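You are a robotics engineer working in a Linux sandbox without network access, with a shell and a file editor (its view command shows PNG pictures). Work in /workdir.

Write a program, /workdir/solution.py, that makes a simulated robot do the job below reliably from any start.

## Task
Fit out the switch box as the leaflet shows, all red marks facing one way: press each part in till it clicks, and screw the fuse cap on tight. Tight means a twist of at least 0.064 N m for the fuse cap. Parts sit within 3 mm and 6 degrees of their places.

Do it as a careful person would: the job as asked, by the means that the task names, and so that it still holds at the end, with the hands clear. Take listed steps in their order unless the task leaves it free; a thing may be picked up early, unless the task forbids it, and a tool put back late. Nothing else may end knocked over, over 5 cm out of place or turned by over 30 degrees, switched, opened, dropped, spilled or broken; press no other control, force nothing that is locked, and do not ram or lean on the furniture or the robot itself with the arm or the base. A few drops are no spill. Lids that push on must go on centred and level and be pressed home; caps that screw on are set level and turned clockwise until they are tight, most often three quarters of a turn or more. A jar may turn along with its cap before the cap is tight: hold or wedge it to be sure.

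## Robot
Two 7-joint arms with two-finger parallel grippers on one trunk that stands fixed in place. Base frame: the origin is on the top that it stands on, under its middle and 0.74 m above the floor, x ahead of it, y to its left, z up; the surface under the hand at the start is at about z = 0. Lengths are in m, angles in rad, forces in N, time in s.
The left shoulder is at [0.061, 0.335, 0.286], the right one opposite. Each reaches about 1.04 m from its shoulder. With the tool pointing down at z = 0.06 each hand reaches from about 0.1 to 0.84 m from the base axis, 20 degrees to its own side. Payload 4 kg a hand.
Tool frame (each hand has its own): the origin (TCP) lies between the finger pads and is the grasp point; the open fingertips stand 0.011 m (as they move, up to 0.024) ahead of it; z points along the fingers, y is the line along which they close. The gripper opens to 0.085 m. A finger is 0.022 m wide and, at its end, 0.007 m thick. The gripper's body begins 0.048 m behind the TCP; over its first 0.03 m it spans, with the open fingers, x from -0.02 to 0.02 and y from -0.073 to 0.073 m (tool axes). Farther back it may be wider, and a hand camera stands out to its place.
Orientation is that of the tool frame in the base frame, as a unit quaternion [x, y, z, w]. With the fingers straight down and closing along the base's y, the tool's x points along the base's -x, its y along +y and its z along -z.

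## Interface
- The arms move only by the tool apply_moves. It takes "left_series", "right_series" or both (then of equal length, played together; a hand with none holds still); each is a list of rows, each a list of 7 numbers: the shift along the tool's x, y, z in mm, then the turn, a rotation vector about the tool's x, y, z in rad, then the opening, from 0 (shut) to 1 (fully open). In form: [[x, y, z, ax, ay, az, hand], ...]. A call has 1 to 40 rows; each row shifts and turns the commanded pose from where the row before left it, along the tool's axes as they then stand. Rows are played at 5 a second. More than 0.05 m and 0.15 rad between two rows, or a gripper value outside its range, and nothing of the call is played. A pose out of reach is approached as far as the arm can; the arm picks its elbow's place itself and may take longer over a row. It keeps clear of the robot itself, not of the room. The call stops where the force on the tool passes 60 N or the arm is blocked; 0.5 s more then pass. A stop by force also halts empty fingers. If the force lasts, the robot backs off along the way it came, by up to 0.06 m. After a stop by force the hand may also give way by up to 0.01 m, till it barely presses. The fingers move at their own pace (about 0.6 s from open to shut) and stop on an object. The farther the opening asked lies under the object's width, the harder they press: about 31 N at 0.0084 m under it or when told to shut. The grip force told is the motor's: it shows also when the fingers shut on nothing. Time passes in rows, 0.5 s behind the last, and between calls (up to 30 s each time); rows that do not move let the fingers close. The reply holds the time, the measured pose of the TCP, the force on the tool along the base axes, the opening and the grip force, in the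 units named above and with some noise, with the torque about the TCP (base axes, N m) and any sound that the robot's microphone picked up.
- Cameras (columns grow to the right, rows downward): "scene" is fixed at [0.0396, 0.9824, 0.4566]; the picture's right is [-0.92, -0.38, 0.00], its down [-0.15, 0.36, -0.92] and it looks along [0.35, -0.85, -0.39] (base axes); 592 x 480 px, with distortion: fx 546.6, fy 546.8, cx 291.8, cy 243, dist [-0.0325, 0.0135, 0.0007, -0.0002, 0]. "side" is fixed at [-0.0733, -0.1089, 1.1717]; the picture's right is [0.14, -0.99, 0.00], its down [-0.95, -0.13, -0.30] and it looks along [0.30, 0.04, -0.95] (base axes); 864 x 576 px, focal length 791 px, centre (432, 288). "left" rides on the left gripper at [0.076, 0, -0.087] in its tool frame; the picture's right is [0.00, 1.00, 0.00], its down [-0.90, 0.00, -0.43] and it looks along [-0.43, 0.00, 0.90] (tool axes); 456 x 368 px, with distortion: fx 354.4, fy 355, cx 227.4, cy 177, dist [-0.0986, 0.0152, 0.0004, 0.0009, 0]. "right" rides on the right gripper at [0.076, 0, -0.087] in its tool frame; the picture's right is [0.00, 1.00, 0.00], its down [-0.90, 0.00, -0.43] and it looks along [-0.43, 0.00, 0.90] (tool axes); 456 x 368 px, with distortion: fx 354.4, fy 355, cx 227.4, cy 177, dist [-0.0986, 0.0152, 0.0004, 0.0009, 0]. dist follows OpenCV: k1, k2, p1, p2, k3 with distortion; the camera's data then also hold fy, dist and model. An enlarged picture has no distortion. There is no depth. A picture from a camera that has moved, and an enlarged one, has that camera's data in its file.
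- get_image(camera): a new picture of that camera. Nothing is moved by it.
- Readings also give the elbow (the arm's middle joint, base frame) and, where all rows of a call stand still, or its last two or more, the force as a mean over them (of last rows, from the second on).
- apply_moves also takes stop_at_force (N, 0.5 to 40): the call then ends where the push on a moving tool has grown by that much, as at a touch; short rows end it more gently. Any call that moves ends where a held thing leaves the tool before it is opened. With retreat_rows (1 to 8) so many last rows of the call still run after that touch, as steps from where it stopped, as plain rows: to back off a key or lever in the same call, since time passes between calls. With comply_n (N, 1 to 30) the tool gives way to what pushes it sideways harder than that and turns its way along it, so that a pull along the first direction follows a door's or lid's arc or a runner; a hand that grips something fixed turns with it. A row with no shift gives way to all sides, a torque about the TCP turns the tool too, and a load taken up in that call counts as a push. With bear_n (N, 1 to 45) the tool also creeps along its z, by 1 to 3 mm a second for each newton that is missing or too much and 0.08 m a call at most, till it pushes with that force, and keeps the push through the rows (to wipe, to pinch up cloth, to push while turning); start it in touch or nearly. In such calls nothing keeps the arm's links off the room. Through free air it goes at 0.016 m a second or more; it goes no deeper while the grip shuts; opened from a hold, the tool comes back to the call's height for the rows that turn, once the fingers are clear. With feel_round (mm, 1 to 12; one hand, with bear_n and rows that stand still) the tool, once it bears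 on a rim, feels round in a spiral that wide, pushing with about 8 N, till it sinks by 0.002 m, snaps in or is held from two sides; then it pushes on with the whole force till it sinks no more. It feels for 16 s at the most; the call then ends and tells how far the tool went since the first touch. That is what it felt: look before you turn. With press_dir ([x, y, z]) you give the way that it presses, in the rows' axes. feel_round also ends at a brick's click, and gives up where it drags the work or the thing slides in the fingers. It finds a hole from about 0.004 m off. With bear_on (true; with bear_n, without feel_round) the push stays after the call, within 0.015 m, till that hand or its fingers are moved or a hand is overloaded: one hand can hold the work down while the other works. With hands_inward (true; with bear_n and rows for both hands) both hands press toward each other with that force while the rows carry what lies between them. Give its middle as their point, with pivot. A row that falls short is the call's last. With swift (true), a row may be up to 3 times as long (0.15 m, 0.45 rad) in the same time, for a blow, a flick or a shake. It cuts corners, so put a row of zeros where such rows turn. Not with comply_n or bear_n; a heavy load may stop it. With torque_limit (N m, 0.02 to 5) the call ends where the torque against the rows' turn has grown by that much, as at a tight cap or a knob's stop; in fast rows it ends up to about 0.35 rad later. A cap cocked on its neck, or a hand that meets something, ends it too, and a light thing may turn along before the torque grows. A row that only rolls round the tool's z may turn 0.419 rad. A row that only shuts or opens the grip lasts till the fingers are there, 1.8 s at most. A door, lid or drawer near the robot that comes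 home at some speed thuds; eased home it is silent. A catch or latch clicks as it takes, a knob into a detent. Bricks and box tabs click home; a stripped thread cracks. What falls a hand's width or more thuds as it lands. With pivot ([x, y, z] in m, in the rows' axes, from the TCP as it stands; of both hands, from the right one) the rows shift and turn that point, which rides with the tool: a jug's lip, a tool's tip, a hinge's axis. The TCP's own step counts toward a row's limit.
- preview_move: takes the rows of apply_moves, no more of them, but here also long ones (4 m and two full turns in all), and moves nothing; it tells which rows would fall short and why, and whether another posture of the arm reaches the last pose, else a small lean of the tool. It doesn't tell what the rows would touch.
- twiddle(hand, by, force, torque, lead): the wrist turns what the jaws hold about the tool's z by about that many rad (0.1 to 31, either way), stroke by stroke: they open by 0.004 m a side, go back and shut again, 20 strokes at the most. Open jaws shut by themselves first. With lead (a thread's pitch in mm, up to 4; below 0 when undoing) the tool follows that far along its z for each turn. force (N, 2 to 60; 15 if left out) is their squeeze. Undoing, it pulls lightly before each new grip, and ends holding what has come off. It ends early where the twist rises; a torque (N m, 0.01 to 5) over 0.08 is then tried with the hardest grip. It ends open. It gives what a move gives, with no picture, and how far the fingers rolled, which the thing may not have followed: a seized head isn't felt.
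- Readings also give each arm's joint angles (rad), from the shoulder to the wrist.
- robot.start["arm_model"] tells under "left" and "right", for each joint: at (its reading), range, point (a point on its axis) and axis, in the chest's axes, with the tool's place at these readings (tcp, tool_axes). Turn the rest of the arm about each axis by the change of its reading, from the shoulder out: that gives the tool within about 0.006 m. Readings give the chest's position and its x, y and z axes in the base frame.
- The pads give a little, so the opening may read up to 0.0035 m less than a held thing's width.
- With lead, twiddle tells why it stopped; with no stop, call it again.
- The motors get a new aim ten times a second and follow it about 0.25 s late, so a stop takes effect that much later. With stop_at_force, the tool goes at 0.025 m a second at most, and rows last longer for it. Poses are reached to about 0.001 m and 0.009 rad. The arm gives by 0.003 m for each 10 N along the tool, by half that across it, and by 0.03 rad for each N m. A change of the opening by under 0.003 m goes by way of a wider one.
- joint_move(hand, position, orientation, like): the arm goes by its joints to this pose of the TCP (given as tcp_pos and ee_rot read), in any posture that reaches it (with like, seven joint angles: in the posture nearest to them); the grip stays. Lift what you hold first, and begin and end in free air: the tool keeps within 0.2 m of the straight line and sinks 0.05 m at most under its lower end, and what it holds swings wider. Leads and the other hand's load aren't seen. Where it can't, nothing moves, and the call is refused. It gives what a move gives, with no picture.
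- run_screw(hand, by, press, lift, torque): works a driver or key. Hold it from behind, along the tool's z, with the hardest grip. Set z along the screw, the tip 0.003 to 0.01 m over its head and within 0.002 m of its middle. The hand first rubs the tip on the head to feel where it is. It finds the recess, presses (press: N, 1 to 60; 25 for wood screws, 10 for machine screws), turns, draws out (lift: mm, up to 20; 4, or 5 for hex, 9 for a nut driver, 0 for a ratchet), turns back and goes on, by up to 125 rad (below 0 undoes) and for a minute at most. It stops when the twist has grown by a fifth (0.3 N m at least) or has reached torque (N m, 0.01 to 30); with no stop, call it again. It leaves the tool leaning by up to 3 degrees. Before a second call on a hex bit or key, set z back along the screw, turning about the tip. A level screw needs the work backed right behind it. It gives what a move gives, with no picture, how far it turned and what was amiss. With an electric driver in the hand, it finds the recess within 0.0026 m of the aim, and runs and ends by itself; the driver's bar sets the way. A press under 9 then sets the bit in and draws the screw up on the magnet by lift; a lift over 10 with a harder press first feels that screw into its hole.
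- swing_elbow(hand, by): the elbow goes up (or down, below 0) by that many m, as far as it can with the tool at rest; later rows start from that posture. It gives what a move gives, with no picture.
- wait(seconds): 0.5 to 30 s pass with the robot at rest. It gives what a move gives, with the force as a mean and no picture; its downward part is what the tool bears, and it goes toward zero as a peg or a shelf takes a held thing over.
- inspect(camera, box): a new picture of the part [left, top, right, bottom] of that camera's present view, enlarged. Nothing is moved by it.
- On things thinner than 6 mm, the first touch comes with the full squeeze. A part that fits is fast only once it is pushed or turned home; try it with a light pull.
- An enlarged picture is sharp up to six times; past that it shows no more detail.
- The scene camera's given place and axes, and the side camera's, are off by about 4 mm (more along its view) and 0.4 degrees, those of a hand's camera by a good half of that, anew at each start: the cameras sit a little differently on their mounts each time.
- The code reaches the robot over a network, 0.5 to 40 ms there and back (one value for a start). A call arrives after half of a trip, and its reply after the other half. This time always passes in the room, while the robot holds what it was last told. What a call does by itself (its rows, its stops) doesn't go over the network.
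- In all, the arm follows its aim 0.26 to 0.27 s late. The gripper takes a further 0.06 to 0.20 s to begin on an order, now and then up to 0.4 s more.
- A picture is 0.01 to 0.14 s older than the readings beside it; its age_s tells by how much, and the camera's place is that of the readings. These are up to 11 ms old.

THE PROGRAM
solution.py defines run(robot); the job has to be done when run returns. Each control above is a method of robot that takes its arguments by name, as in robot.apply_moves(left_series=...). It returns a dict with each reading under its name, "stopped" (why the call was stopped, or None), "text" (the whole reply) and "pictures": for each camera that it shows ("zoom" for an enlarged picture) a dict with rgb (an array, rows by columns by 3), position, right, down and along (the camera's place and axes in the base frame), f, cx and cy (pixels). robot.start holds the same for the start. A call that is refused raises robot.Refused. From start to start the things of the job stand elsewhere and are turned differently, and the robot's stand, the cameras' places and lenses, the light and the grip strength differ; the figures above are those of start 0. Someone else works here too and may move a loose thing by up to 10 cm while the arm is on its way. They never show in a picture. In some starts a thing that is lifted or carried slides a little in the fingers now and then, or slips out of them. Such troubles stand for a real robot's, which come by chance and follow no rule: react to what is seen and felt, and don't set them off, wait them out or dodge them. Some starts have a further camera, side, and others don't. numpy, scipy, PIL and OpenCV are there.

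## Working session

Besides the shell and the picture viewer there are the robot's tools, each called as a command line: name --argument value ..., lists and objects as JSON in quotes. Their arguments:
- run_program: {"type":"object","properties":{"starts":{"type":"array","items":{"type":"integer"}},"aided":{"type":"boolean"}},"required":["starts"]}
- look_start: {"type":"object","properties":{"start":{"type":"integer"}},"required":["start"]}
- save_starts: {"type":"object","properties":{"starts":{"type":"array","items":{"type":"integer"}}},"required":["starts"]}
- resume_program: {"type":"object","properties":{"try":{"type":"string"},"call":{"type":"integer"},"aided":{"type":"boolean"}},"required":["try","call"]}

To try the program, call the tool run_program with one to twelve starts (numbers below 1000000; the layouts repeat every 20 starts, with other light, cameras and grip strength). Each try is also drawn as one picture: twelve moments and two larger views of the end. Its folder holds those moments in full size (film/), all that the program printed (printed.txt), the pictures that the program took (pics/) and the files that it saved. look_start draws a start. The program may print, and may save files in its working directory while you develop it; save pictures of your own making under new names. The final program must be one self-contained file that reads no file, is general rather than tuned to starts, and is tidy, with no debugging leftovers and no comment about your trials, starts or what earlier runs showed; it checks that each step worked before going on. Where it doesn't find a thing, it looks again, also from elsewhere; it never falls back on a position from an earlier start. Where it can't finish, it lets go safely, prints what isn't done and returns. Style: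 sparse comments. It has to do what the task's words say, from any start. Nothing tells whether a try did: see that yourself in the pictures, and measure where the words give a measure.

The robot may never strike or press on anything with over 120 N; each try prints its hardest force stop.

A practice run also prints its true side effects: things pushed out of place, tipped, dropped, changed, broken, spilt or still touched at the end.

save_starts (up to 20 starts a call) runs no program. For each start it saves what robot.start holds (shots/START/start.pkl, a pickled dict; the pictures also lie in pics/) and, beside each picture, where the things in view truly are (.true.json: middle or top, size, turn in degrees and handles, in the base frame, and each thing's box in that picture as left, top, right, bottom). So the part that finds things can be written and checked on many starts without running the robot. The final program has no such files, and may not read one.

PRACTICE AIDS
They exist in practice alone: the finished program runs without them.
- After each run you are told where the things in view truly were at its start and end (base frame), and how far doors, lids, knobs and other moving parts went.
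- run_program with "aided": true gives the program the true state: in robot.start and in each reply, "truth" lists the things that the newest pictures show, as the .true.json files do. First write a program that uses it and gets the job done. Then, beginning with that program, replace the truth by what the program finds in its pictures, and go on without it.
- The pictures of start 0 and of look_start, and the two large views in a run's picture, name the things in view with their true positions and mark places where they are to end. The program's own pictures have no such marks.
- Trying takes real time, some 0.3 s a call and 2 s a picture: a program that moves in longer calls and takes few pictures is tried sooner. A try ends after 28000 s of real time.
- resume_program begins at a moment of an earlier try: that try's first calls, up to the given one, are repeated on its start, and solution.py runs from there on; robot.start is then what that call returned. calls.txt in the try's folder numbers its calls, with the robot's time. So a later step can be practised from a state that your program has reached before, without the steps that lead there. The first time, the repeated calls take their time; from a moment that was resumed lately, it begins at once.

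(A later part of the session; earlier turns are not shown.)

View /tmp/o289.png

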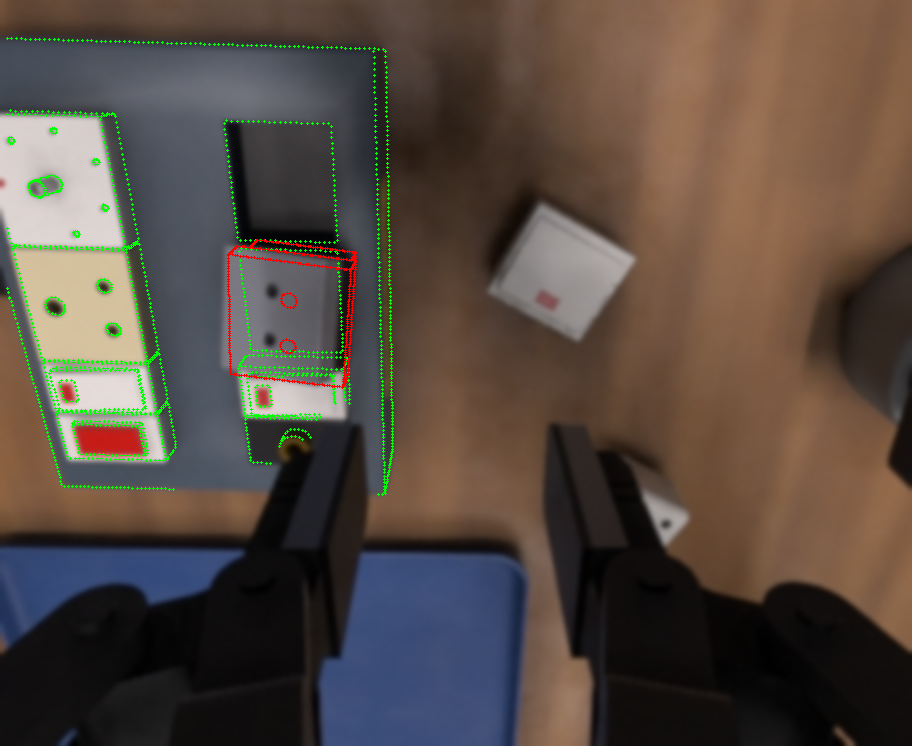

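```bash
cd /workdir; wc -l src/*.py; cat my/mk.sh; cat src/geom.py src/parts.py
```

```text
  127 src/arm.py
  157 src/find.py
  353 src/geom.py
   27 src/hand.py
  303 src/job.py
   56 src/kin.py
   69 src/parts.py
  121 src/plan.py
  154 src/room.py
  323 src/scout.py
  140 src/see.py
 1830 total
#!/bin/bash
# mk.sh [dev] [out]: builds solution.py
cd /workdir; python3 - "$@" <<'P'
import re,sys
parts=[re.sub(r'(?m)^from (geom|kin|parts|find|hand|see|arm|room|plan|scout) import \*\n','',open(f'src/{m}.py').read()).strip('\n') for m in 'geom parts find hand see kin arm room plan scout job'.split()]
s='\n\n\n'.join(parts)+'\n'
if sys.argv[1:2]==['dev']: s+=open('my/devtail.py').read()
open(sys.argv[2] if sys.argv[2:] else 'solution.py','w').write(s)
P
import collections
import contextlib
import functools
import itertools

import cv2
import numpy as np
from scipy.sparse.csgraph import dijkstra
from scipy.spatial import ConvexHull, cKDTree
from scipy.spatial.transform import Rotation as Rot

MM = 0.001
X, Y, Z = np.eye(3)

# Mean and spread of log brightness, log red/blue and log green/magenta on faces that look up.
PAINTS = {
    'wood': (4.55, 0.57, 0.02, 0.45, 0.11, 0.025),
    'blue': (4.45, -0.53, -0.06, 0.45, 0.14, 0.025),
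    'white': (5.35, 0.03, 0.01, 0.22, 0.07, 0.025),
    'cream': (5.3, 0.25, 0.075, 0.22, 0.07, 0.025),
    'grey': (4.95, -0.05, 0, 0.24, 0.07, 0.025),
    'lead': (4.7, -0.03, 0, 0.3, 0.07, 0.025),
    'steel': (4.9, 0, 0, 0.4, 0.09, 0.025),
    'black': (3.8, -0.02, 0, 0.5, 0.16, 0.03),
    'hole': (3.5, 0.1, 0.03, 0.4, 0.35, 0.08),
    'red': (4.6, 1.0, -0.45, 0.35, 0.42, 0.15),
    'green': (4.5, -0.2, 0.7, 0.35, 0.15, 0.2),
    'yellow': (4.65, 1.25, 0.48, 0.3, 0.25, 0.12),
    'brass': (4.6, 0.9, 0.25, 0.6, 0.3, 0.1),
    'brown': (4.3, 0.62, -0.05, 0.36, 0.2, 0.025),
    'slate': (4.62, -0.21, 0.01, 0.27, 0.08, 0.02),
    'unknown': (0, 0, 0, 0.1, 0.1, 0.1),
}

PAINT = {name: 2 * i for i, name in enumerate(PAINTS)}
# How much it counts that a light paint shows darker than it is, as in the hand's shadow.
SHADE = 0.65


def colour_table():
    """For each colour, how surely it is each paint, on a flat and on a steep face, and not the table or a tray."""
    rgb = np.indices((64,) * 3, np.float32).reshape(3, -1).T * 4 + 2
    tone = np.log(rgb + 12) @ np.float32([[1 / 3, 1, -0.5], [1 / 3, 0, 1], [1 / 3, -1, -0.5]])
    table = np.empty((len(rgb), 2 * len(PAINTS)), np.float32)
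    for k, (model, steep) in enumerate(itertools.product(np.float32(list(PAINTS.values())), (0, 1))):
        mean, spread = model[:3] * (1 - steep * np.float32([0.14, 0.3, 0.3])), np.hypot(model[3:], steep * np.float32([0.25, 0.3, 0.04]))
        off = (tone - mean) / spread
        off[:, 0] *= np.where((off[:, 0] < 0) & (mean[0] > 4.5) & (k > 3), SHADE, 1)
        table[:, k] = np.exp(-0.5 * np.square(off).sum(1))
    ground = table[:, PAINT['wood']] + table[:, PAINT['blue']]
    for k, near in enumerate(table.T):
        near /= near + 0.03 + ground * (k > 3)
    return table


LIKENESS = colour_table()
PAINT_BYTES, NEUTRAL = np.uint8(255 * LIKENESS), 89


def unit(v):
    return v / (np.linalg.norm(v, axis=-1, keepdims=True) + 1e-12)


def rot(axis, angle):
    return Rot.from_rotvec(np.multiply.outer(angle, axis)).as_matrix()


def rotvec(R):
    return Rot.from_matrix(R).as_rotvec()


def pose(R=None, p=(0, 0, 0)):
    T = np.eye(4)
    T[:3, 3] = p
    if R is not None:
        T[:3, :3] = R
    return T


def inv(T):
    return np.linalg.inv(T)


def apply(T, P):
    return P @ T[:3, :3].T + T[:3, 3]


def shifted(T, d):
    return pose(T[:3, :3], T[:3, 3] + d)


def ring(r, n=24):
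    a = np.arange(n) * 2 * np.pi / n
    return r * np.c_[np.cos(a), np.sin(a)]


def rect(w, l):
    return np.array([[w, l], [-w, l], [-w, -l], [w, -l]]) / 2


def level(outline, z, at=(0, 0)):
    return np.c_[outline + at, np.full(len(outline), z)]


def block(w, l, z0, z1, at=(0, 0), r=0):
    if not r:
        return np.r_[level(rect(w, l), z0, at), level(rect(w, l), z1, at)]
    ball = np.concatenate([level(ring(r * np.cos(a), 12), r * np.sin(a)) for a in np.radians(np.arange(-90, 91, 30))])
    return (block(w - 2 * r, l - 2 * r, z0 + r, z1 - r, at)[:, None] + ball).reshape(-1, 3)


def lathe(*profile, at=(0, 0), n=24):
    return np.concatenate([level(ring(r, n), z, at) for r, z in profile])


class Shape:
    """Convex solids and flat marks, given in mm as (points, paint), sampled along edges and faces."""

    def __init__(self, solids, marks=(), step=1.0, symmetry=1):
        self.solids, self.marks, self.symmetry = list(solids), list(marks), symmetry
        edges, faces, planes = [], [], []
        rng = np.random.default_rng(0)

        def add_edge(a, b, left, right, crease):
            n = max(1, round(np.linalg.norm(b - a) / step))
            points = a + np.outer((np.arange(n) + 0.5) / n, b - a)
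            edges.append(np.c_[points, np.tile([*unit(b - a), *left, *right, crease, np.linalg.norm(b - a) / n], (n, 1))])

        for points, paint in solids:
            hull = ConvexHull(points)
            normal = hull.equations[:, :3]
            planes.append(np.unique(hull.equations.round(6), axis=0) * [1, 1, 1, MM])
            bend = np.einsum('nd,nkd->nk', normal, normal[hull.neighbors])
            for i, k in np.argwhere((bend < 0.9999) & (hull.neighbors > np.arange(len(bend))[:, None])):
                add_edge(*points[np.delete(hull.simplices[i], k)], normal[i], normal[hull.neighbors[i, k]], bend[i, k] < 0.6)
            tri = points[hull.simplices]
            area = np.linalg.norm(np.cross(tri[:, 1] - tri[:, 0], tri[:, 2] - tri[:, 0]), axis=1) / 2
            n = int(area.sum() / (3 * step) ** 2) + 1
            pick = np.searchsorted(np.cumsum(area), (np.arange(n) + 0.5) / n * area.sum())
            spots = np.einsum('nk,nkd->nd', rng.dirichlet([1, 1, 1], n), tri[pick])
            faces.append(np.c_[spots, normal[pick], np.tile([area.sum() / n, PAINT[paint]], (n, 1))])
        faces = np.concatenate(faces)
        for outline, paint in marks:
            ahead, middle = np.roll(outline, -1, axis=0), outline.mean(0)
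            up = np.cross(outline - middle, ahead - middle).sum(0) / 2
            area, up = np.linalg.norm(up), unit(up)
            for a, b in zip(outline, ahead):
                add_edge(a, b, up, up, True)
            faces = faces[(np.abs((faces[:, :3] - middle) @ up) > 0.6)
                          | (np.cross(ahead - outline, faces[:, None, :3] - outline) @ up < 0).any(1)]
            spots = np.concatenate([middle + k * (outline[::len(outline) // 4] - middle) for k in (0.25, 0.55)]) + 0.3 * up
            weight = max(area, min(4 * area, 200)) / len(spots)
            faces = np.r_[faces, np.c_[spots, np.tile([*up, weight, PAINT[paint]], (len(spots), 1))]]
        edges = np.concatenate(edges)
        self.point, self.tangent, self.side = edges[:, :3] * MM, edges[:, 3:6], edges[:, 6:12].reshape(-1, 2, 3)
        self.crease, self.length = edges[:, 12] > 0, edges[:, 13]
        self.spot, self.normal, self.area, self.paint = faces[:, :3] * MM, faces[:, 3:6], faces[:, 6], faces[:, 7].astype(int)
        self.planes, self.first = np.concatenate(planes), np.cumsum([0] + [len(p) for p in planes[:-1]])
        corners = np.concatenate([s[0] for s in solids]) * MM
        self.corners = corners[ConvexHull(corners).vertices]
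        self.middle = (corners.min(0) + corners.max(0)) / 2
        self.radius = np.linalg.norm(self.corners - self.middle, axis=1).max()
        cloud = np.r_[corners, self.point, self.spot]
        self.cloud = cloud[np.unique((cloud / (3 * step * MM)).round(), axis=0, return_index=True)[1]]
        self.templates = {}

    def hides(self, P, eye, margin=-0.15 * MM):
        d = P @ self.planes[:, :3].T + self.planes[:, 3] - margin
        rate = self.planes[:, :3] @ eye + self.planes[:, 3] - margin - d
        t = -d / np.where(np.abs(rate) < 1e-9, 1e-9, rate)
        enter = np.maximum.reduceat(np.where(rate <= -1e-9, t, 0), self.first, axis=1)
        leave = np.minimum.reduceat(np.where(rate <= -1e-9, 1, t), self.first, axis=1)
        return (np.maximum(enter, 0) < np.minimum(leave, 1)).any(1)

    def distance(self, P):
        return np.maximum.reduceat(P @ self.planes[:, :3].T + self.planes[:, 3], self.first, axis=1).min(1)

    def edges_seen(self, eye):
        facing = np.einsum('nkd,nd->nk', self.side, unit(eye - self.point))
        front = (facing > 0).sum(1)
        i = np.flatnonzero((front == 1) | (front == 2) & self.crease & (facing.min(1) > 0.08))
        return i[~self.hides(self.point[i], eye)]

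    def spots_seen(self, eye):
        facing = np.einsum('nd,nd->n', self.normal, unit(eye - self.spot))
        i = np.flatnonzero(facing > 0.15)
        i = i[~self.hides(self.spot[i], eye)]
        return i, self.area[i] * facing[i]


class View:
    """One undistorted picture with the pose of its camera."""

    def __init__(self, picture, mount=np.eye(4)):
        axes = Rot.from_matrix(np.c_[picture['right'], picture['down'], picture['along']]).as_matrix()
        self.given = pose(axes, picture['position'])
        self.T = self.given @ mount
        self.f, self.centre = picture['f'], np.array([picture['cx'], picture['cy']]) - 0.5
        self.rgb = cv2.GaussianBlur(picture['rgb'].astype(np.float32), (0, 0), 0.8)
        self.size = np.array(self.rgb.shape[1::-1])
        self.colour = (self.rgb.astype(np.int32) >> 2) @ np.int32([4096, 64, 1])
        self.open = np.ones(self.rgb.shape[:2], np.uint8)
        self.blockers = []

    @property
    def eye(self):
        return self.T[:3, 3]

    def project(self, P):
        c = (P - self.eye) @ self.T[:3, :3]
        return c[..., :2] / np.maximum(c[..., 2:], 1e-3) * self.f + self.centre

    def ground(self, uv, z):
        d = np.concatenate([(uv - self.centre) / self.f, np.ones_like(uv[..., :1])], -1) @ self.T[:3, :3].T
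        return self.eye + d * (z - self.eye[2]) / np.minimum(d[..., 2:], -1e-3)

    def scale(self, p):
        return self.f / ((p - self.eye) @ self.T[:3, 2])

    def shows(self, P, border=3):
        uv, rays = self.project(P), unit(P - self.eye)
        ok = ((uv > border) & (uv < self.size - 1 - border)).all(1)
        for shape, T, margin in self.blockers:
            middle = apply(T, shape.middle)
            near = ok & (np.linalg.norm(np.cross(rays, middle - self.eye), axis=1) < shape.radius + margin)
            if near.any():
                ok[near] = ~shape.hides(apply(inv(T), P[near]), apply(inv(T), self.eye), margin)
        return ok

    def outline(self, shape, T):
        """Indices, places, pixels and pixel normals of the shape's visible edge samples."""
        i = shape.edges_seen(apply(inv(T), self.eye))
        i = i[self.shows(apply(T, shape.point[i]))]
        P = apply(T, shape.point[i])
        uv = self.project(P)
        t = self.project(P + 1e-4 * shape.tangent[i] @ T[:3, :3].T) - uv
        seen = np.linalg.norm(t, axis=1) / (1e-4 * self.scale(P)) * shape.length[i]
        return i, P, uv, unit(t[:, ::-1] * [1, -1]), seen

    def cover(self, shape, T, grow=0):
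        mask = np.zeros_like(self.open)
        for points, _ in shape.solids:
            uv = self.project(apply(T, points * MM)).clip(-5000, 5000).round().astype(np.int32)
            cv2.fillConvexPoly(mask, cv2.convexHull(uv), 1)
        return cv2.dilate(mask, np.ones((2 * grow + 1,) * 2)) > 0

    def pick(self, image, P):
        u, v = np.moveaxis(np.clip(self.project(P) + 1.5, 0, self.size + 1).astype(int), -1, 0)
        return np.pad(image, 1)[v, u]

    @functools.lru_cache(4)
    def evidence(self):
        """Maps at four scales that speak for edges by direction and for paints by slope."""
        dx, dy = (cv2.Sobel(self.rgb, -1, 1 - a, a) / 4 for a in (0, 1))
        xx, yy, xy = (dx * dx).sum(2), (dy * dy).sum(2), (dx * dy).sum(2)
        strength = np.clip((np.sqrt(xx + yy) / (np.linalg.norm(self.rgb, axis=2) + 40) - 0.025) / 0.1, 0, 1)
        turn = np.arctan2(2 * xy, xx - yy)[..., None] - np.arange(8, dtype=np.float32) * np.pi / 4
        m, maps = np.dstack([np.uint8(255 * strength[..., None] * np.maximum(np.cos(turn), 0) ** 2), PAINT_BYTES[self.colour]]), []
        m[self.open == 0] = NEUTRAL
        for _ in range(4):
            maps.append(np.pad(cv2.GaussianBlur(m, (3, 3), 0.6), ((1, 1), (1, 1), (0, 0)), constant_values=NEUTRAL))
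            m[..., :8] = cv2.dilate(m[..., :8].copy(), np.ones((3, 3)))
            m = cv2.resize(m, None, fx=0.5, fy=0.5)
        return maps


def sample(image, uv):
    uv = uv.astype(np.float32)
    return cv2.remap(image, uv[..., 0], uv[..., 1], cv2.INTER_LINEAR, borderMode=cv2.BORDER_REPLICATE)


def find_edges(view, uv, normal, reach):
    """Offset in pixels to the likeliest edge along each normal, and its contrast."""
    n = int(reach) + 3
    steps = np.arange(-n - 1, n + 2)
    line = uv[:, None] + steps[:, None] * normal[:, None]
    aside = 1.2 * normal[:, None, ::-1] * [1, -1]
    profile = (sample(view.rgb, line) + sample(view.rgb, line + aside) + sample(view.rgb, line - aside)) / 3
    slope = np.linalg.norm(profile[:, 2:] - profile[:, :-2], axis=2)
    contrast = slope / (np.linalg.norm(profile[:, 1:-1], axis=2) + 40)
    a, b, c = slope[:, :-2], slope[:, 1:-1], slope[:, 2:]
    worth = np.where((b >= a) & (b > c), np.sqrt(np.minimum(contrast[:, 1:-1], 0.25)), 0)
    k = np.argmax(worth * np.exp(-(steps[2:-2] / reach) ** 2), axis=1)
    rows = np.arange(len(uv))
    a, b, c = a[rows, k], b[rows, k], c[rows, k]
    return steps[2:-2][k] + (a - c) / np.minimum(2 * (a - 2 * b + c), -1e-6), worth[rows, k] ** 2


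def edge_terms(view, shape, T, reach):
    """Edge misses in m, their weights, and their slopes by a shift and a turn of the shape about its middle."""
    i, P, uv, normal, seen = view.outline(shape, T)
    if not len(i):
        return i, P, np.zeros((0, 3)), np.zeros(0), np.zeros(0), seen
    scale = view.scale(P)
    miss, contrast = find_edges(view, uv, normal, max(reach * scale.mean(), 1.5))
    pull = np.c_[normal, -np.einsum('nd,nd->n', normal, uv - view.centre) / view.f] @ view.T[:3, :3].T
    return i, P, pull, miss / scale, np.clip((contrast - 0.012) / 0.04, 0, 1), seen


def nudge(T, d, about):
    R = Rot.from_rotvec(d[3:]).as_matrix()
    return pose(R, about + d[:3] - R @ about) @ T


def refine(shape, views, T, slack, reaches=(3, 2, 1.2, 0.7, 0.5), axes=np.eye(3)):
    """Fits the pose to the pictures' edges; slack is the leeway for shifts and turns along the given axes."""
    start, frame = T, np.kron(np.eye(2), axes)
    prior = frame @ np.diag(1 / np.square(slack)) @ frame.T
    for reach in np.array(reaches) * MM:
        middle = apply(T, shape.middle)
        _, P, pull, miss, sure, seen = (np.concatenate(v) for v in zip(*(edge_terms(v, shape, T, reach) for v in views)))
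        J = np.c_[pull, np.cross(P - middle, pull)]
        off = np.r_[middle - apply(start, shape.middle), rotvec(T[:3, :3] @ start[:3, :3].T)]
        d = np.zeros(6)
        for width in (1, 0.5, 0.35):
            w = sure * seen / (1 + ((miss - J @ d) / (width * reach)) ** 2) ** 2 / (1.5 * reach) ** 2
            d = np.linalg.solve(J.T * w @ J + prior, J.T * w @ miss - prior @ off)
        T = nudge(T, d, middle)
    return T


def support(shape, views, T, within=0.6 * MM):
    """Share of the visible outline that lies on edges in the pictures, and the visible length in mm."""
    found = total = 0
    for view in views:
        i, P, _, miss, sure, seen = edge_terms(view, shape, T, within)
        if len(i):
            found += (sure * seen)[np.abs(miss) < max(within, 1 / view.scale(P).mean())].sum()
            total += seen.sum()
    return found / max(total, 1), total


def calibrate(shape, views, T, slack):
    """Fits the camera's place on its mount together with the pose of one thing seen from several sides."""
    mount, prior = np.eye(4), np.diag(1 / np.square([*slack, 0.004, 0.004, 0.004, 0.007, 0.007, 0.007]))
    off = np.zeros(12)
    for reach in np.array([5, 4, 3, 2, 1.5, 1, 0.7, 0.7]) * MM:
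        middle, rows = apply(T, shape.middle), []
        for view in views:
            view.T = view.given @ mount
            _, P, pull, miss, sure, seen = edge_terms(view, shape, T, reach)
            R = view.T[:3, :3]
            rows.append((np.c_[pull, np.cross(P - middle, pull), -pull @ R, -np.cross(P - view.eye, pull) @ R], miss, sure * seen))
        J, miss, sure = (np.concatenate(v) for v in zip(*rows))
        d = np.zeros(12)
        for width in (1, 0.5, 0.35):
            w = sure / (1 + ((miss - J @ d) / (width * reach)) ** 2) ** 2 / (1.5 * reach) ** 2
            d = np.linalg.solve(J.T * w @ J + prior, J.T * w @ miss - prior @ off)
        off += d
        T, mount = nudge(T, d[:6], middle), mount @ nudge(np.eye(4), d[6:], np.zeros(3))
    for view in views:
        view.T = view.given @ mount
    return T, mount
from geom import *

SLOT_X, SLOT_Y = (-62.5, -37.5, 0, 50), (42, -42)
RACK_PLACES = (('fuse', (61, -95, 0)), ('frame', (-42, 15, 7)), ('frame', (-42, 100, 7)))
THREE_PINS, TWO_PINS = ((3.9, (0, 11.1)), (2.9, (9.55, -11.1)), (2.9, (-9.55, -11.1))), ((2.9, (9.55, 0)), (2.9, (-9.55, 0)))


def module(width, paint):
    return [(block(width, 45, 18.2, 30), paint), (block(width - 4.4, 40, 0, 18.2), 'black')]


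def holes(pattern, z):
    return [(level(ring(r, 16), z, at), 'hole') for r, at in pattern]


def pins(pattern, z):
    return [(lathe((r - 0.4, 0), (r - 0.4, z), at=at, n=12), 'brass') for r, at in pattern]


def switch(width):
    rocker, mark = block(width - 5, 36, 30, 31), level(rect(10, 6), 0, (0, 12))
    rocker[4:, 2], mark[:, 2] = 32.6 + 0.075 * rocker[4:, 1], 32.7 + 0.075 * mark[:, 1]
    return Shape(module(width, 'white') + [(rocker, 'white')], [(mark, 'red')])


def dial():
    dots = [(level(ring(1.15, 8), 30, (19.7 * np.sin(a), 19.7 * np.cos(a))), 'black') for a in np.arange(1, 6) * np.pi / 3.5]
    return Shape(module(49.2, 'white') + [(lathe((3, 30), (3, 41)), 'steel')], dots + [(level(ring(1.9, 12), 30, (0, 19.8)), 'red')])


def rack():
    solids = [(block(7, 154, 0, 7, (x, 57)), 'grey') for x in (-102, 18)] + [(lathe((9.1, 0), (9.1, 12.2), at=RACK_PLACES[0][1][:2]), 'black')]
    stands = ((-92, THREE_PINS), (-7, TWO_PINS))
    return Shape(solids + [(block(49.6, 47.6, 0, 19.3, (x, -95)), 'grey') for x, _ in stands],
                 [(outline + [x, -95, 0], paint) for x, pattern in stands for outline, paint in holes(pattern, 19.3)], 1.5)


def leaflet():
    sheet, prop = (np.array([(x, y, z) for x in (-w, w) for y, z in side])
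                   for w, side in ((210, ((0, 0), (2, 0), (191, 265), (193, 265))), (208, ((4, 0), (193, 0), (193, 260)))))
    return Shape([(sheet, 'white'), (prop, 'unknown')], step=4)


SHAPES = {
    'box': Shape([(block(199, 159, 0, 42), 'slate'), (block(14, 15, 14, 28, (0, 87)), 'black')],
                 [(level(rect(46.3 if x >= 0 else 21.3, 41), 42, (x, y)), 'black') for x in SLOT_X for y in SLOT_Y], 2.5),
    'pilot lamp': Shape(module(24.2, 'white') + [(block(15.7, 29.8, 30, 33), 'red')], symmetry=2),
    'narrow switch': switch(24.2),
    'wide switch': switch(49.2),
    'three-pin socket': Shape(module(49.3, 'cream'), holes(THREE_PINS, 30)),
    'two-pin socket': Shape(module(49.3, 'grey'), holes(TWO_PINS, 30), symmetry=2),
    'fan regulator': dial(),
    'fuse holder': Shape(module(24.0, 'black') + [(lathe((6.7, 30), (6.7, 36)), 'brass')], holes([(4.4, (0, 0))], 36), symmetry=2),
    'frame': Shape([(block(163, 5.7, 0, 10, (0, y)), 'brown') for y in (-26.7, 26.7)]
                   + [(block(5.7, 54, 0, 9.8, (x, 0)), 'brown') for x in (-78.65, 78.65)], step=1.5, symmetry=2),
    'fuse': Shape([(lathe((3.05, 0), (3.05, 31.7), n=16), 'steel')], symmetry=12),
    'knob': Shape([(lathe((14.9, 0), (14.9, 12), (14.3, 15.3), (13.3, 16.5), n=32), 'lead')], [(level(rect(3, 10.7), 16.9, (0, 6.7)), 'red')]),
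    'fuse cap': Shape([(lathe((11, 0), (11, 18.5), (9, 20), n=32), 'black')], [(level(ring(6.1, 16), 20), 'yellow')], symmetry=12),
    'adaptor': Shape([(block(39.8, 41.8, 16.5, 48, r=2.6), 'white')] + pins(THREE_PINS, 16.5), holes(THREE_PINS, 48)),
    'night lamp': Shape([(block(40, 33.8, 16, 36, r=2.6), 'white'), (lathe((14, 36), (15.2, 47), (12.6, 55.6), (6.6, 61)), 'green')]
                        + pins(TWO_PINS, 16), symmetry=2),
    'tray': Shape([(block(292, 302, 0, 4), 'blue')] + [(block(290, 9, 0, 16, (0, y)), 'blue') for y in (-155.5, 155.5)]
                  + [(block(9, 300, 0, 16, (x, 0)), 'blue') for x in (-150.5, 150.5)], step=2.5, symmetry=2),
    'rack': rack(),
    'leaflet': leaflet(),
    'trunk': Shape([(points, 'unknown') for points in (lathe((51, 0), (51, 46)), lathe((40, 46), (40, 92)), block(190, 60, 90, 112, (-23, 0)),
                    np.r_[level(ring(19, 12), 110, (-8, 0)), level(ring(19, 12), 800, (-215, 0))])], step=3),
    'arm base': Shape([(lathe((52, 0), (56, 340), n=12), 'unknown')], step=3),
}
```

```bash
cd /workdir; cat src/find.py src/hand.py
```

```text
from parts import *

_k = np.arange(120) + 0.5
DIRECTIONS = np.c_[np.sqrt(1 - (1 - _k / 60) ** 2)[:, None] * np.c_[np.cos(2.39996 * _k), np.sin(2.39996 * _k)], 1 - _k / 60]
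SPOTS, EDGES, EDGE_WIDTH = 50, 70, 5


def spread(weights, n):
    return np.searchsorted(np.cumsum(weights), (np.arange(n) + 0.5) / n * weights.sum())


def template(shape, k):
    """Rows of point, normal or tangent, paint and weight for the shape as seen from direction k."""
    if k not in shape.templates:
        eye = shape.middle + 0.5 * DIRECTIONS[k]
        (i, area), j = shape.spots_seen(eye), shape.edges_seen(eye)
        length = shape.length[j] * np.linalg.norm(np.cross(shape.tangent[j], DIRECTIONS[k]), axis=1)
        i, j = i[spread(area, SPOTS)], j[spread(length, EDGES)]
        shape.templates[k] = np.r_[
            np.c_[shape.spot[i], shape.normal[i], shape.paint[i], np.full(SPOTS, area.sum() / SPOTS)],
            np.c_[shape.point[j], shape.tangent[j], np.zeros(EDGES), np.full(EDGES, EDGE_WIDTH * length.sum() / EDGES)]].astype(np.float32)
    return shape.templates[k]


def rate(shape, view, T, blur):
    """Evidence in mm2 for each of the poses T."""
    if len(T) > 5000:
        return np.concatenate([rate(shape, view, some, blur) for some in np.array_split(T, len(T) // 4000 + 1)])
    halvings = int(np.clip(round(np.log2(0.5 * blur * view.f / view.eye[2])), 0, 3))
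    maps, shrink = view.evidence()[halvings], 0.5 ** halvings
    C = (inv(view.T) @ T).astype(np.float32)
    bins = np.argmax(-np.einsum('nab,na->nb', C[:, :3, :3], C[:, :3, 3] + C[:, :3, :3] @ shape.middle) @ DIRECTIONS.T, axis=1)
    score = np.zeros(len(T))
    for k in np.unique(bins):
        rows, n = template(shape, k), np.flatnonzero(bins == k)
        R = C[n, :3, :3]
        P = R @ rows[:, :3].T + C[n, :3, 3:]
        xy = P[:, :2] / np.maximum(P[:, 2:], 0.01)
        t = R @ rows[SPOTS:, 3:6].T
        t = t[:, :2] - xy[:, :, SPOTS:] * t[:, 2:]
        layer = np.c_[8 + rows[:SPOTS, 6].astype(int) + (T[n, 2, :3] @ rows[:SPOTS, 3:6].T < 0.5),
                      (np.arctan2(t[:, 1], t[:, 0]) * (8 / np.pi) + 12.5).astype(int) % 8]
        u, v = (np.clip((xy[:, a] * view.f + view.centre[a] + 0.5) * shrink + 1, 0, maps.shape[1 - a] - 1).astype(int) for a in (0, 1))
        score[n] = (maps[v, u, layer] @ rows[:, 7] - NEUTRAL * rows[:, 7].sum()) / 255
    return score


def distinct(shape, T, score, count):
    x = T[:, :3, 0]
    side = {1: x, 2: 0.5 * (x[:, :, None] * x[:, None]).reshape(-1, 9)}.get(shape.symmetry, x[:, :0])
    key = np.c_[(T[:, :3, :3] @ shape.middle + T[:, :3, 3]) / shape.radius, T[:, :3, 2], side]
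    score, kept = score.copy(), []
    while len(kept) < count and score.max() > -np.inf:
        kept.append(np.argmax(score))
        score[np.linalg.norm(key - key[kept[-1]], axis=1) < 0.6] = -np.inf
    return T[kept]


def search(shape, views, T, step, upright, count=6):
    """The best few poses near the given ones, which lie about a step apart."""
    rng = np.random.default_rng(0)
    score = sum(rate(shape, v, T, step) for v in views)
    T = distinct(shape, T, score, count)
    n = 50 if upright else 150
    while step > 1.2 * MM:
        turn = rng.normal(0, min(step / shape.radius, 0.25) * 0.8, (len(T), n, 3)) * (Z if upright else 1)
        shift = rng.normal(0, step * 0.6, (len(T), n, 3)) * (X + Y)
        turn[:, 0] = shift[:, 0] = 0
        tries = np.repeat(T[:, None], n, 1)
        tries[..., :3, :3] = Rot.from_rotvec(turn.reshape(-1, 3)).as_matrix().reshape(len(T), n, 3, 3) @ T[:, None, :3, :3]
        tries[..., :3, 3] += shift + (T[:, None, :3, :3] - tries[..., :3, :3]) @ shape.middle
        step *= 0.7
        score = sum(rate(shape, v, tries.reshape(-1, 4, 4), step) for v in views).reshape(len(T), n)
        T = tries[np.arange(len(T)), score.argmax(1)]
    order = np.argsort(-score.max(1))
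    return T[order], score.max(1)[order]


def turns(shape, step, upright):
    """Orientations that move the shape's far corners by about a step from one to the next."""
    n = int(np.clip(np.pi * shape.radius / step, 12, 40)) // 4 * 4
    if upright:
        return rot(Z, np.arange(max(n // shape.symmetry, 1)) * 2 * np.pi / n)
    spins = rot(Z, np.arange(12 // shape.symmetry) * np.pi / 6)
    ups = DIRECTIONS[::3] * [1, 1, 1]
    leans = Rot.from_rotvec(unit(np.cross(Z, ups)) * np.arccos(ups[:, 2:])).as_matrix()
    return (leans[:, None] @ spins).reshape(-1, 3, 3)


def resting(shape, R, places):
    """Poses with each orientation, resting at each place."""
    T = np.tile(np.eye(4), (len(R), len(places), 1, 1))
    T[..., :3, :3] = R[:, None]
    T[..., :3, 3] = places - np.c_[(R @ shape.middle)[:, :2], (R[:, 2] @ shape.corners.T).min(1)][:, None]
    return T.reshape(-1, 4, 4)


def verdict(shape, views, T):
    """How well the pictures bear out outline, paint and marks, from 0 to 1; the area seen in mm2; and its share of the whole."""
    edges, length = support(shape, views, T)
    seen, whole = [], 0
    for view in views:
        i, area = shape.spots_seen(apply(inv(T), view.eye))
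        P = apply(T, shape.spot[i])
        steep = shape.normal[i] @ T[2, :3] < 0.5
        area = area * np.where(steep, 0.5, 1)
        whole += area.sum()
        seen.append((area * view.shows(P), LIKENESS[view.pick(view.colour, P), shape.paint[i] + steep], shape.paint[i]))
    area, likeness, paint = map(np.concatenate, zip(*seen))
    marks = area * np.isin(paint, [PAINT[name] for name in ('red', 'yellow', 'hole')])
    lacking = max(1 - 2 * (marks @ likeness + 5) / (marks.sum() + 10), 0)
    fit = (edges + area @ likeness / max(area.sum(), 1)) / 2 * (1 - 0.25 * lacking)
    return fit, area.sum() + EDGE_WIDTH * length, area.sum() / max(whole, 1)


CELL = 0.004
GROUND = np.dstack(np.meshgrid(np.arange(-0.2, 1, CELL), np.arange(-1.1, 1.1, CELL), 0, indexing='ij')).reshape(300, -1, 3)
FLAT = (0.01, 0.01, 1e-4, 1e-4, 1e-4, 0.1)
BOX_SEEN = 0.45


def chart(views, paint, z=0):
    """For each view and ground cell: 1 where that paint shows at height z, -1 where another does, else 0."""
    return np.array([v.pick(np.where(LIKENESS[v.colour, PAINT[paint]] > 0.5, 1, -1) * v.open, GROUND + z * Z) for v in views])


def patches(mask, least):
    mask = cv2.morphologyEx(np.uint8(mask), cv2.MORPH_OPEN, np.ones((3, 3)))
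    _, label, stats, _ = cv2.connectedComponentsWithStats(mask)
    return [GROUND[label == k] for k in 1 + np.argsort(-stats[1:, 4]) if stats[k, 4] * CELL ** 2 > least]


def find_table(views):
    top = (chart(views, 'wood') > 0).any(0) | (chart(views, 'blue') > 0).any(0)
    cells = patches(top, 0)[0][:, :2]
    return np.percentile(cells, [0.1, 99.9], axis=0), top


def find_leaflet(views, table, top):
    inside = ((GROUND[..., :2] > table[0]) & (GROUND[..., :2] < table[1])).all(2)
    vote = np.where(top, -2, (chart(views, 'white') > 0).any(0) * inside).astype(np.float32)
    behind, ahead = (cv2.boxFilter(vote, -1, (round(0.42 / CELL), 10), anchor=(52, k)) for k in (0, 9))
    T = pose(rot(Z, -np.pi / 2), GROUND.reshape(-1, 3)[np.argmax(behind - 0.2 * np.maximum(ahead, -1))])
    return refine(SHAPES['leaflet'], views, T, (0.01, 0.02, 1e-4, 1e-4, 1e-4, 0.03), (12, 8, 5, 3))


def find_trays(views):
    for cells in patches(chart(views, 'blue', 0.014).sum(0) > 0, 0.04):
        centre, size, angle = cv2.minAreaRect(np.float32(cells[:, :2]))
        R = rot(Z, np.radians(angle + 90 * (size[0] > size[1])))
        yield refine(SHAPES['tray'], views, pose(R, [*centre, 0]), FLAT, (3, 2))


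def find_box(shape, views, places):
    T = search(shape, views, resting(shape, turns(shape, 0.02, True), places), 0.02, True)[0][0]
    T = [refine(shape, views, T @ pose(R), FLAT, (5, 3, 2, 1)) for R in rot(Z, np.array([0, np.pi]))]
    return max(T, key=lambda T: verdict(shape, views, T)[0])
from find import *

DOWN = np.diag([-1.0, 1, -1])
WIDEST = 0.085


def tip(gap):
    """How far the fingertips stand ahead of the TCP."""
    return np.sqrt(0.05715 ** 2 - (gap / 2 - 0.0049) ** 2) - 0.0325


@functools.lru_cache(None)
def gripper_mm(gap, whole):
    g, t = gap / 2, tip(gap * MM) / MM
    link = ((g + 2, t - 37.5), (g + 15, t - 32), (g + 32, t - 46), (61 + g / 4, -62), (61 + g / 4, -88), (10, -88), (10, -50))
    finger = [block(22, 6.5, t - 37.5, t, (0, g + 3.25)), block(14, 7, t - 37.5, t - 6.5, (0, g + 10)),
              np.array([(x, y, z) for x in (-18, 18) for y, z in link])]
    body = [block(42, 84, -105, -48), lathe((39, -140), (39, -100), n=12), lathe((48, -250), (48, -140), n=12),
            block(24, 34, -125, -83, (-45, 0)), block(66, 28, -122, -83, (66, 0)), block(44, 86, -170, -136, (56, 0))]
    shape = Shape([(s, 'black') for s in finger + [s * [1, -1, 1] for s in finger] + body * whole], step=10)
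    rims = np.array([(x, side * (g + y), t) for x in (-11, -5.5, 0, 5.5, 11) for y in (0, 6.5) for side in (-1, 1)])
    shape.cloud = np.r_[rims * MM, shape.corners, shape.cloud]
    return shape


def gripper(gap, whole=True):
    return gripper_mm(int(round(gap / MM)), whole)
```

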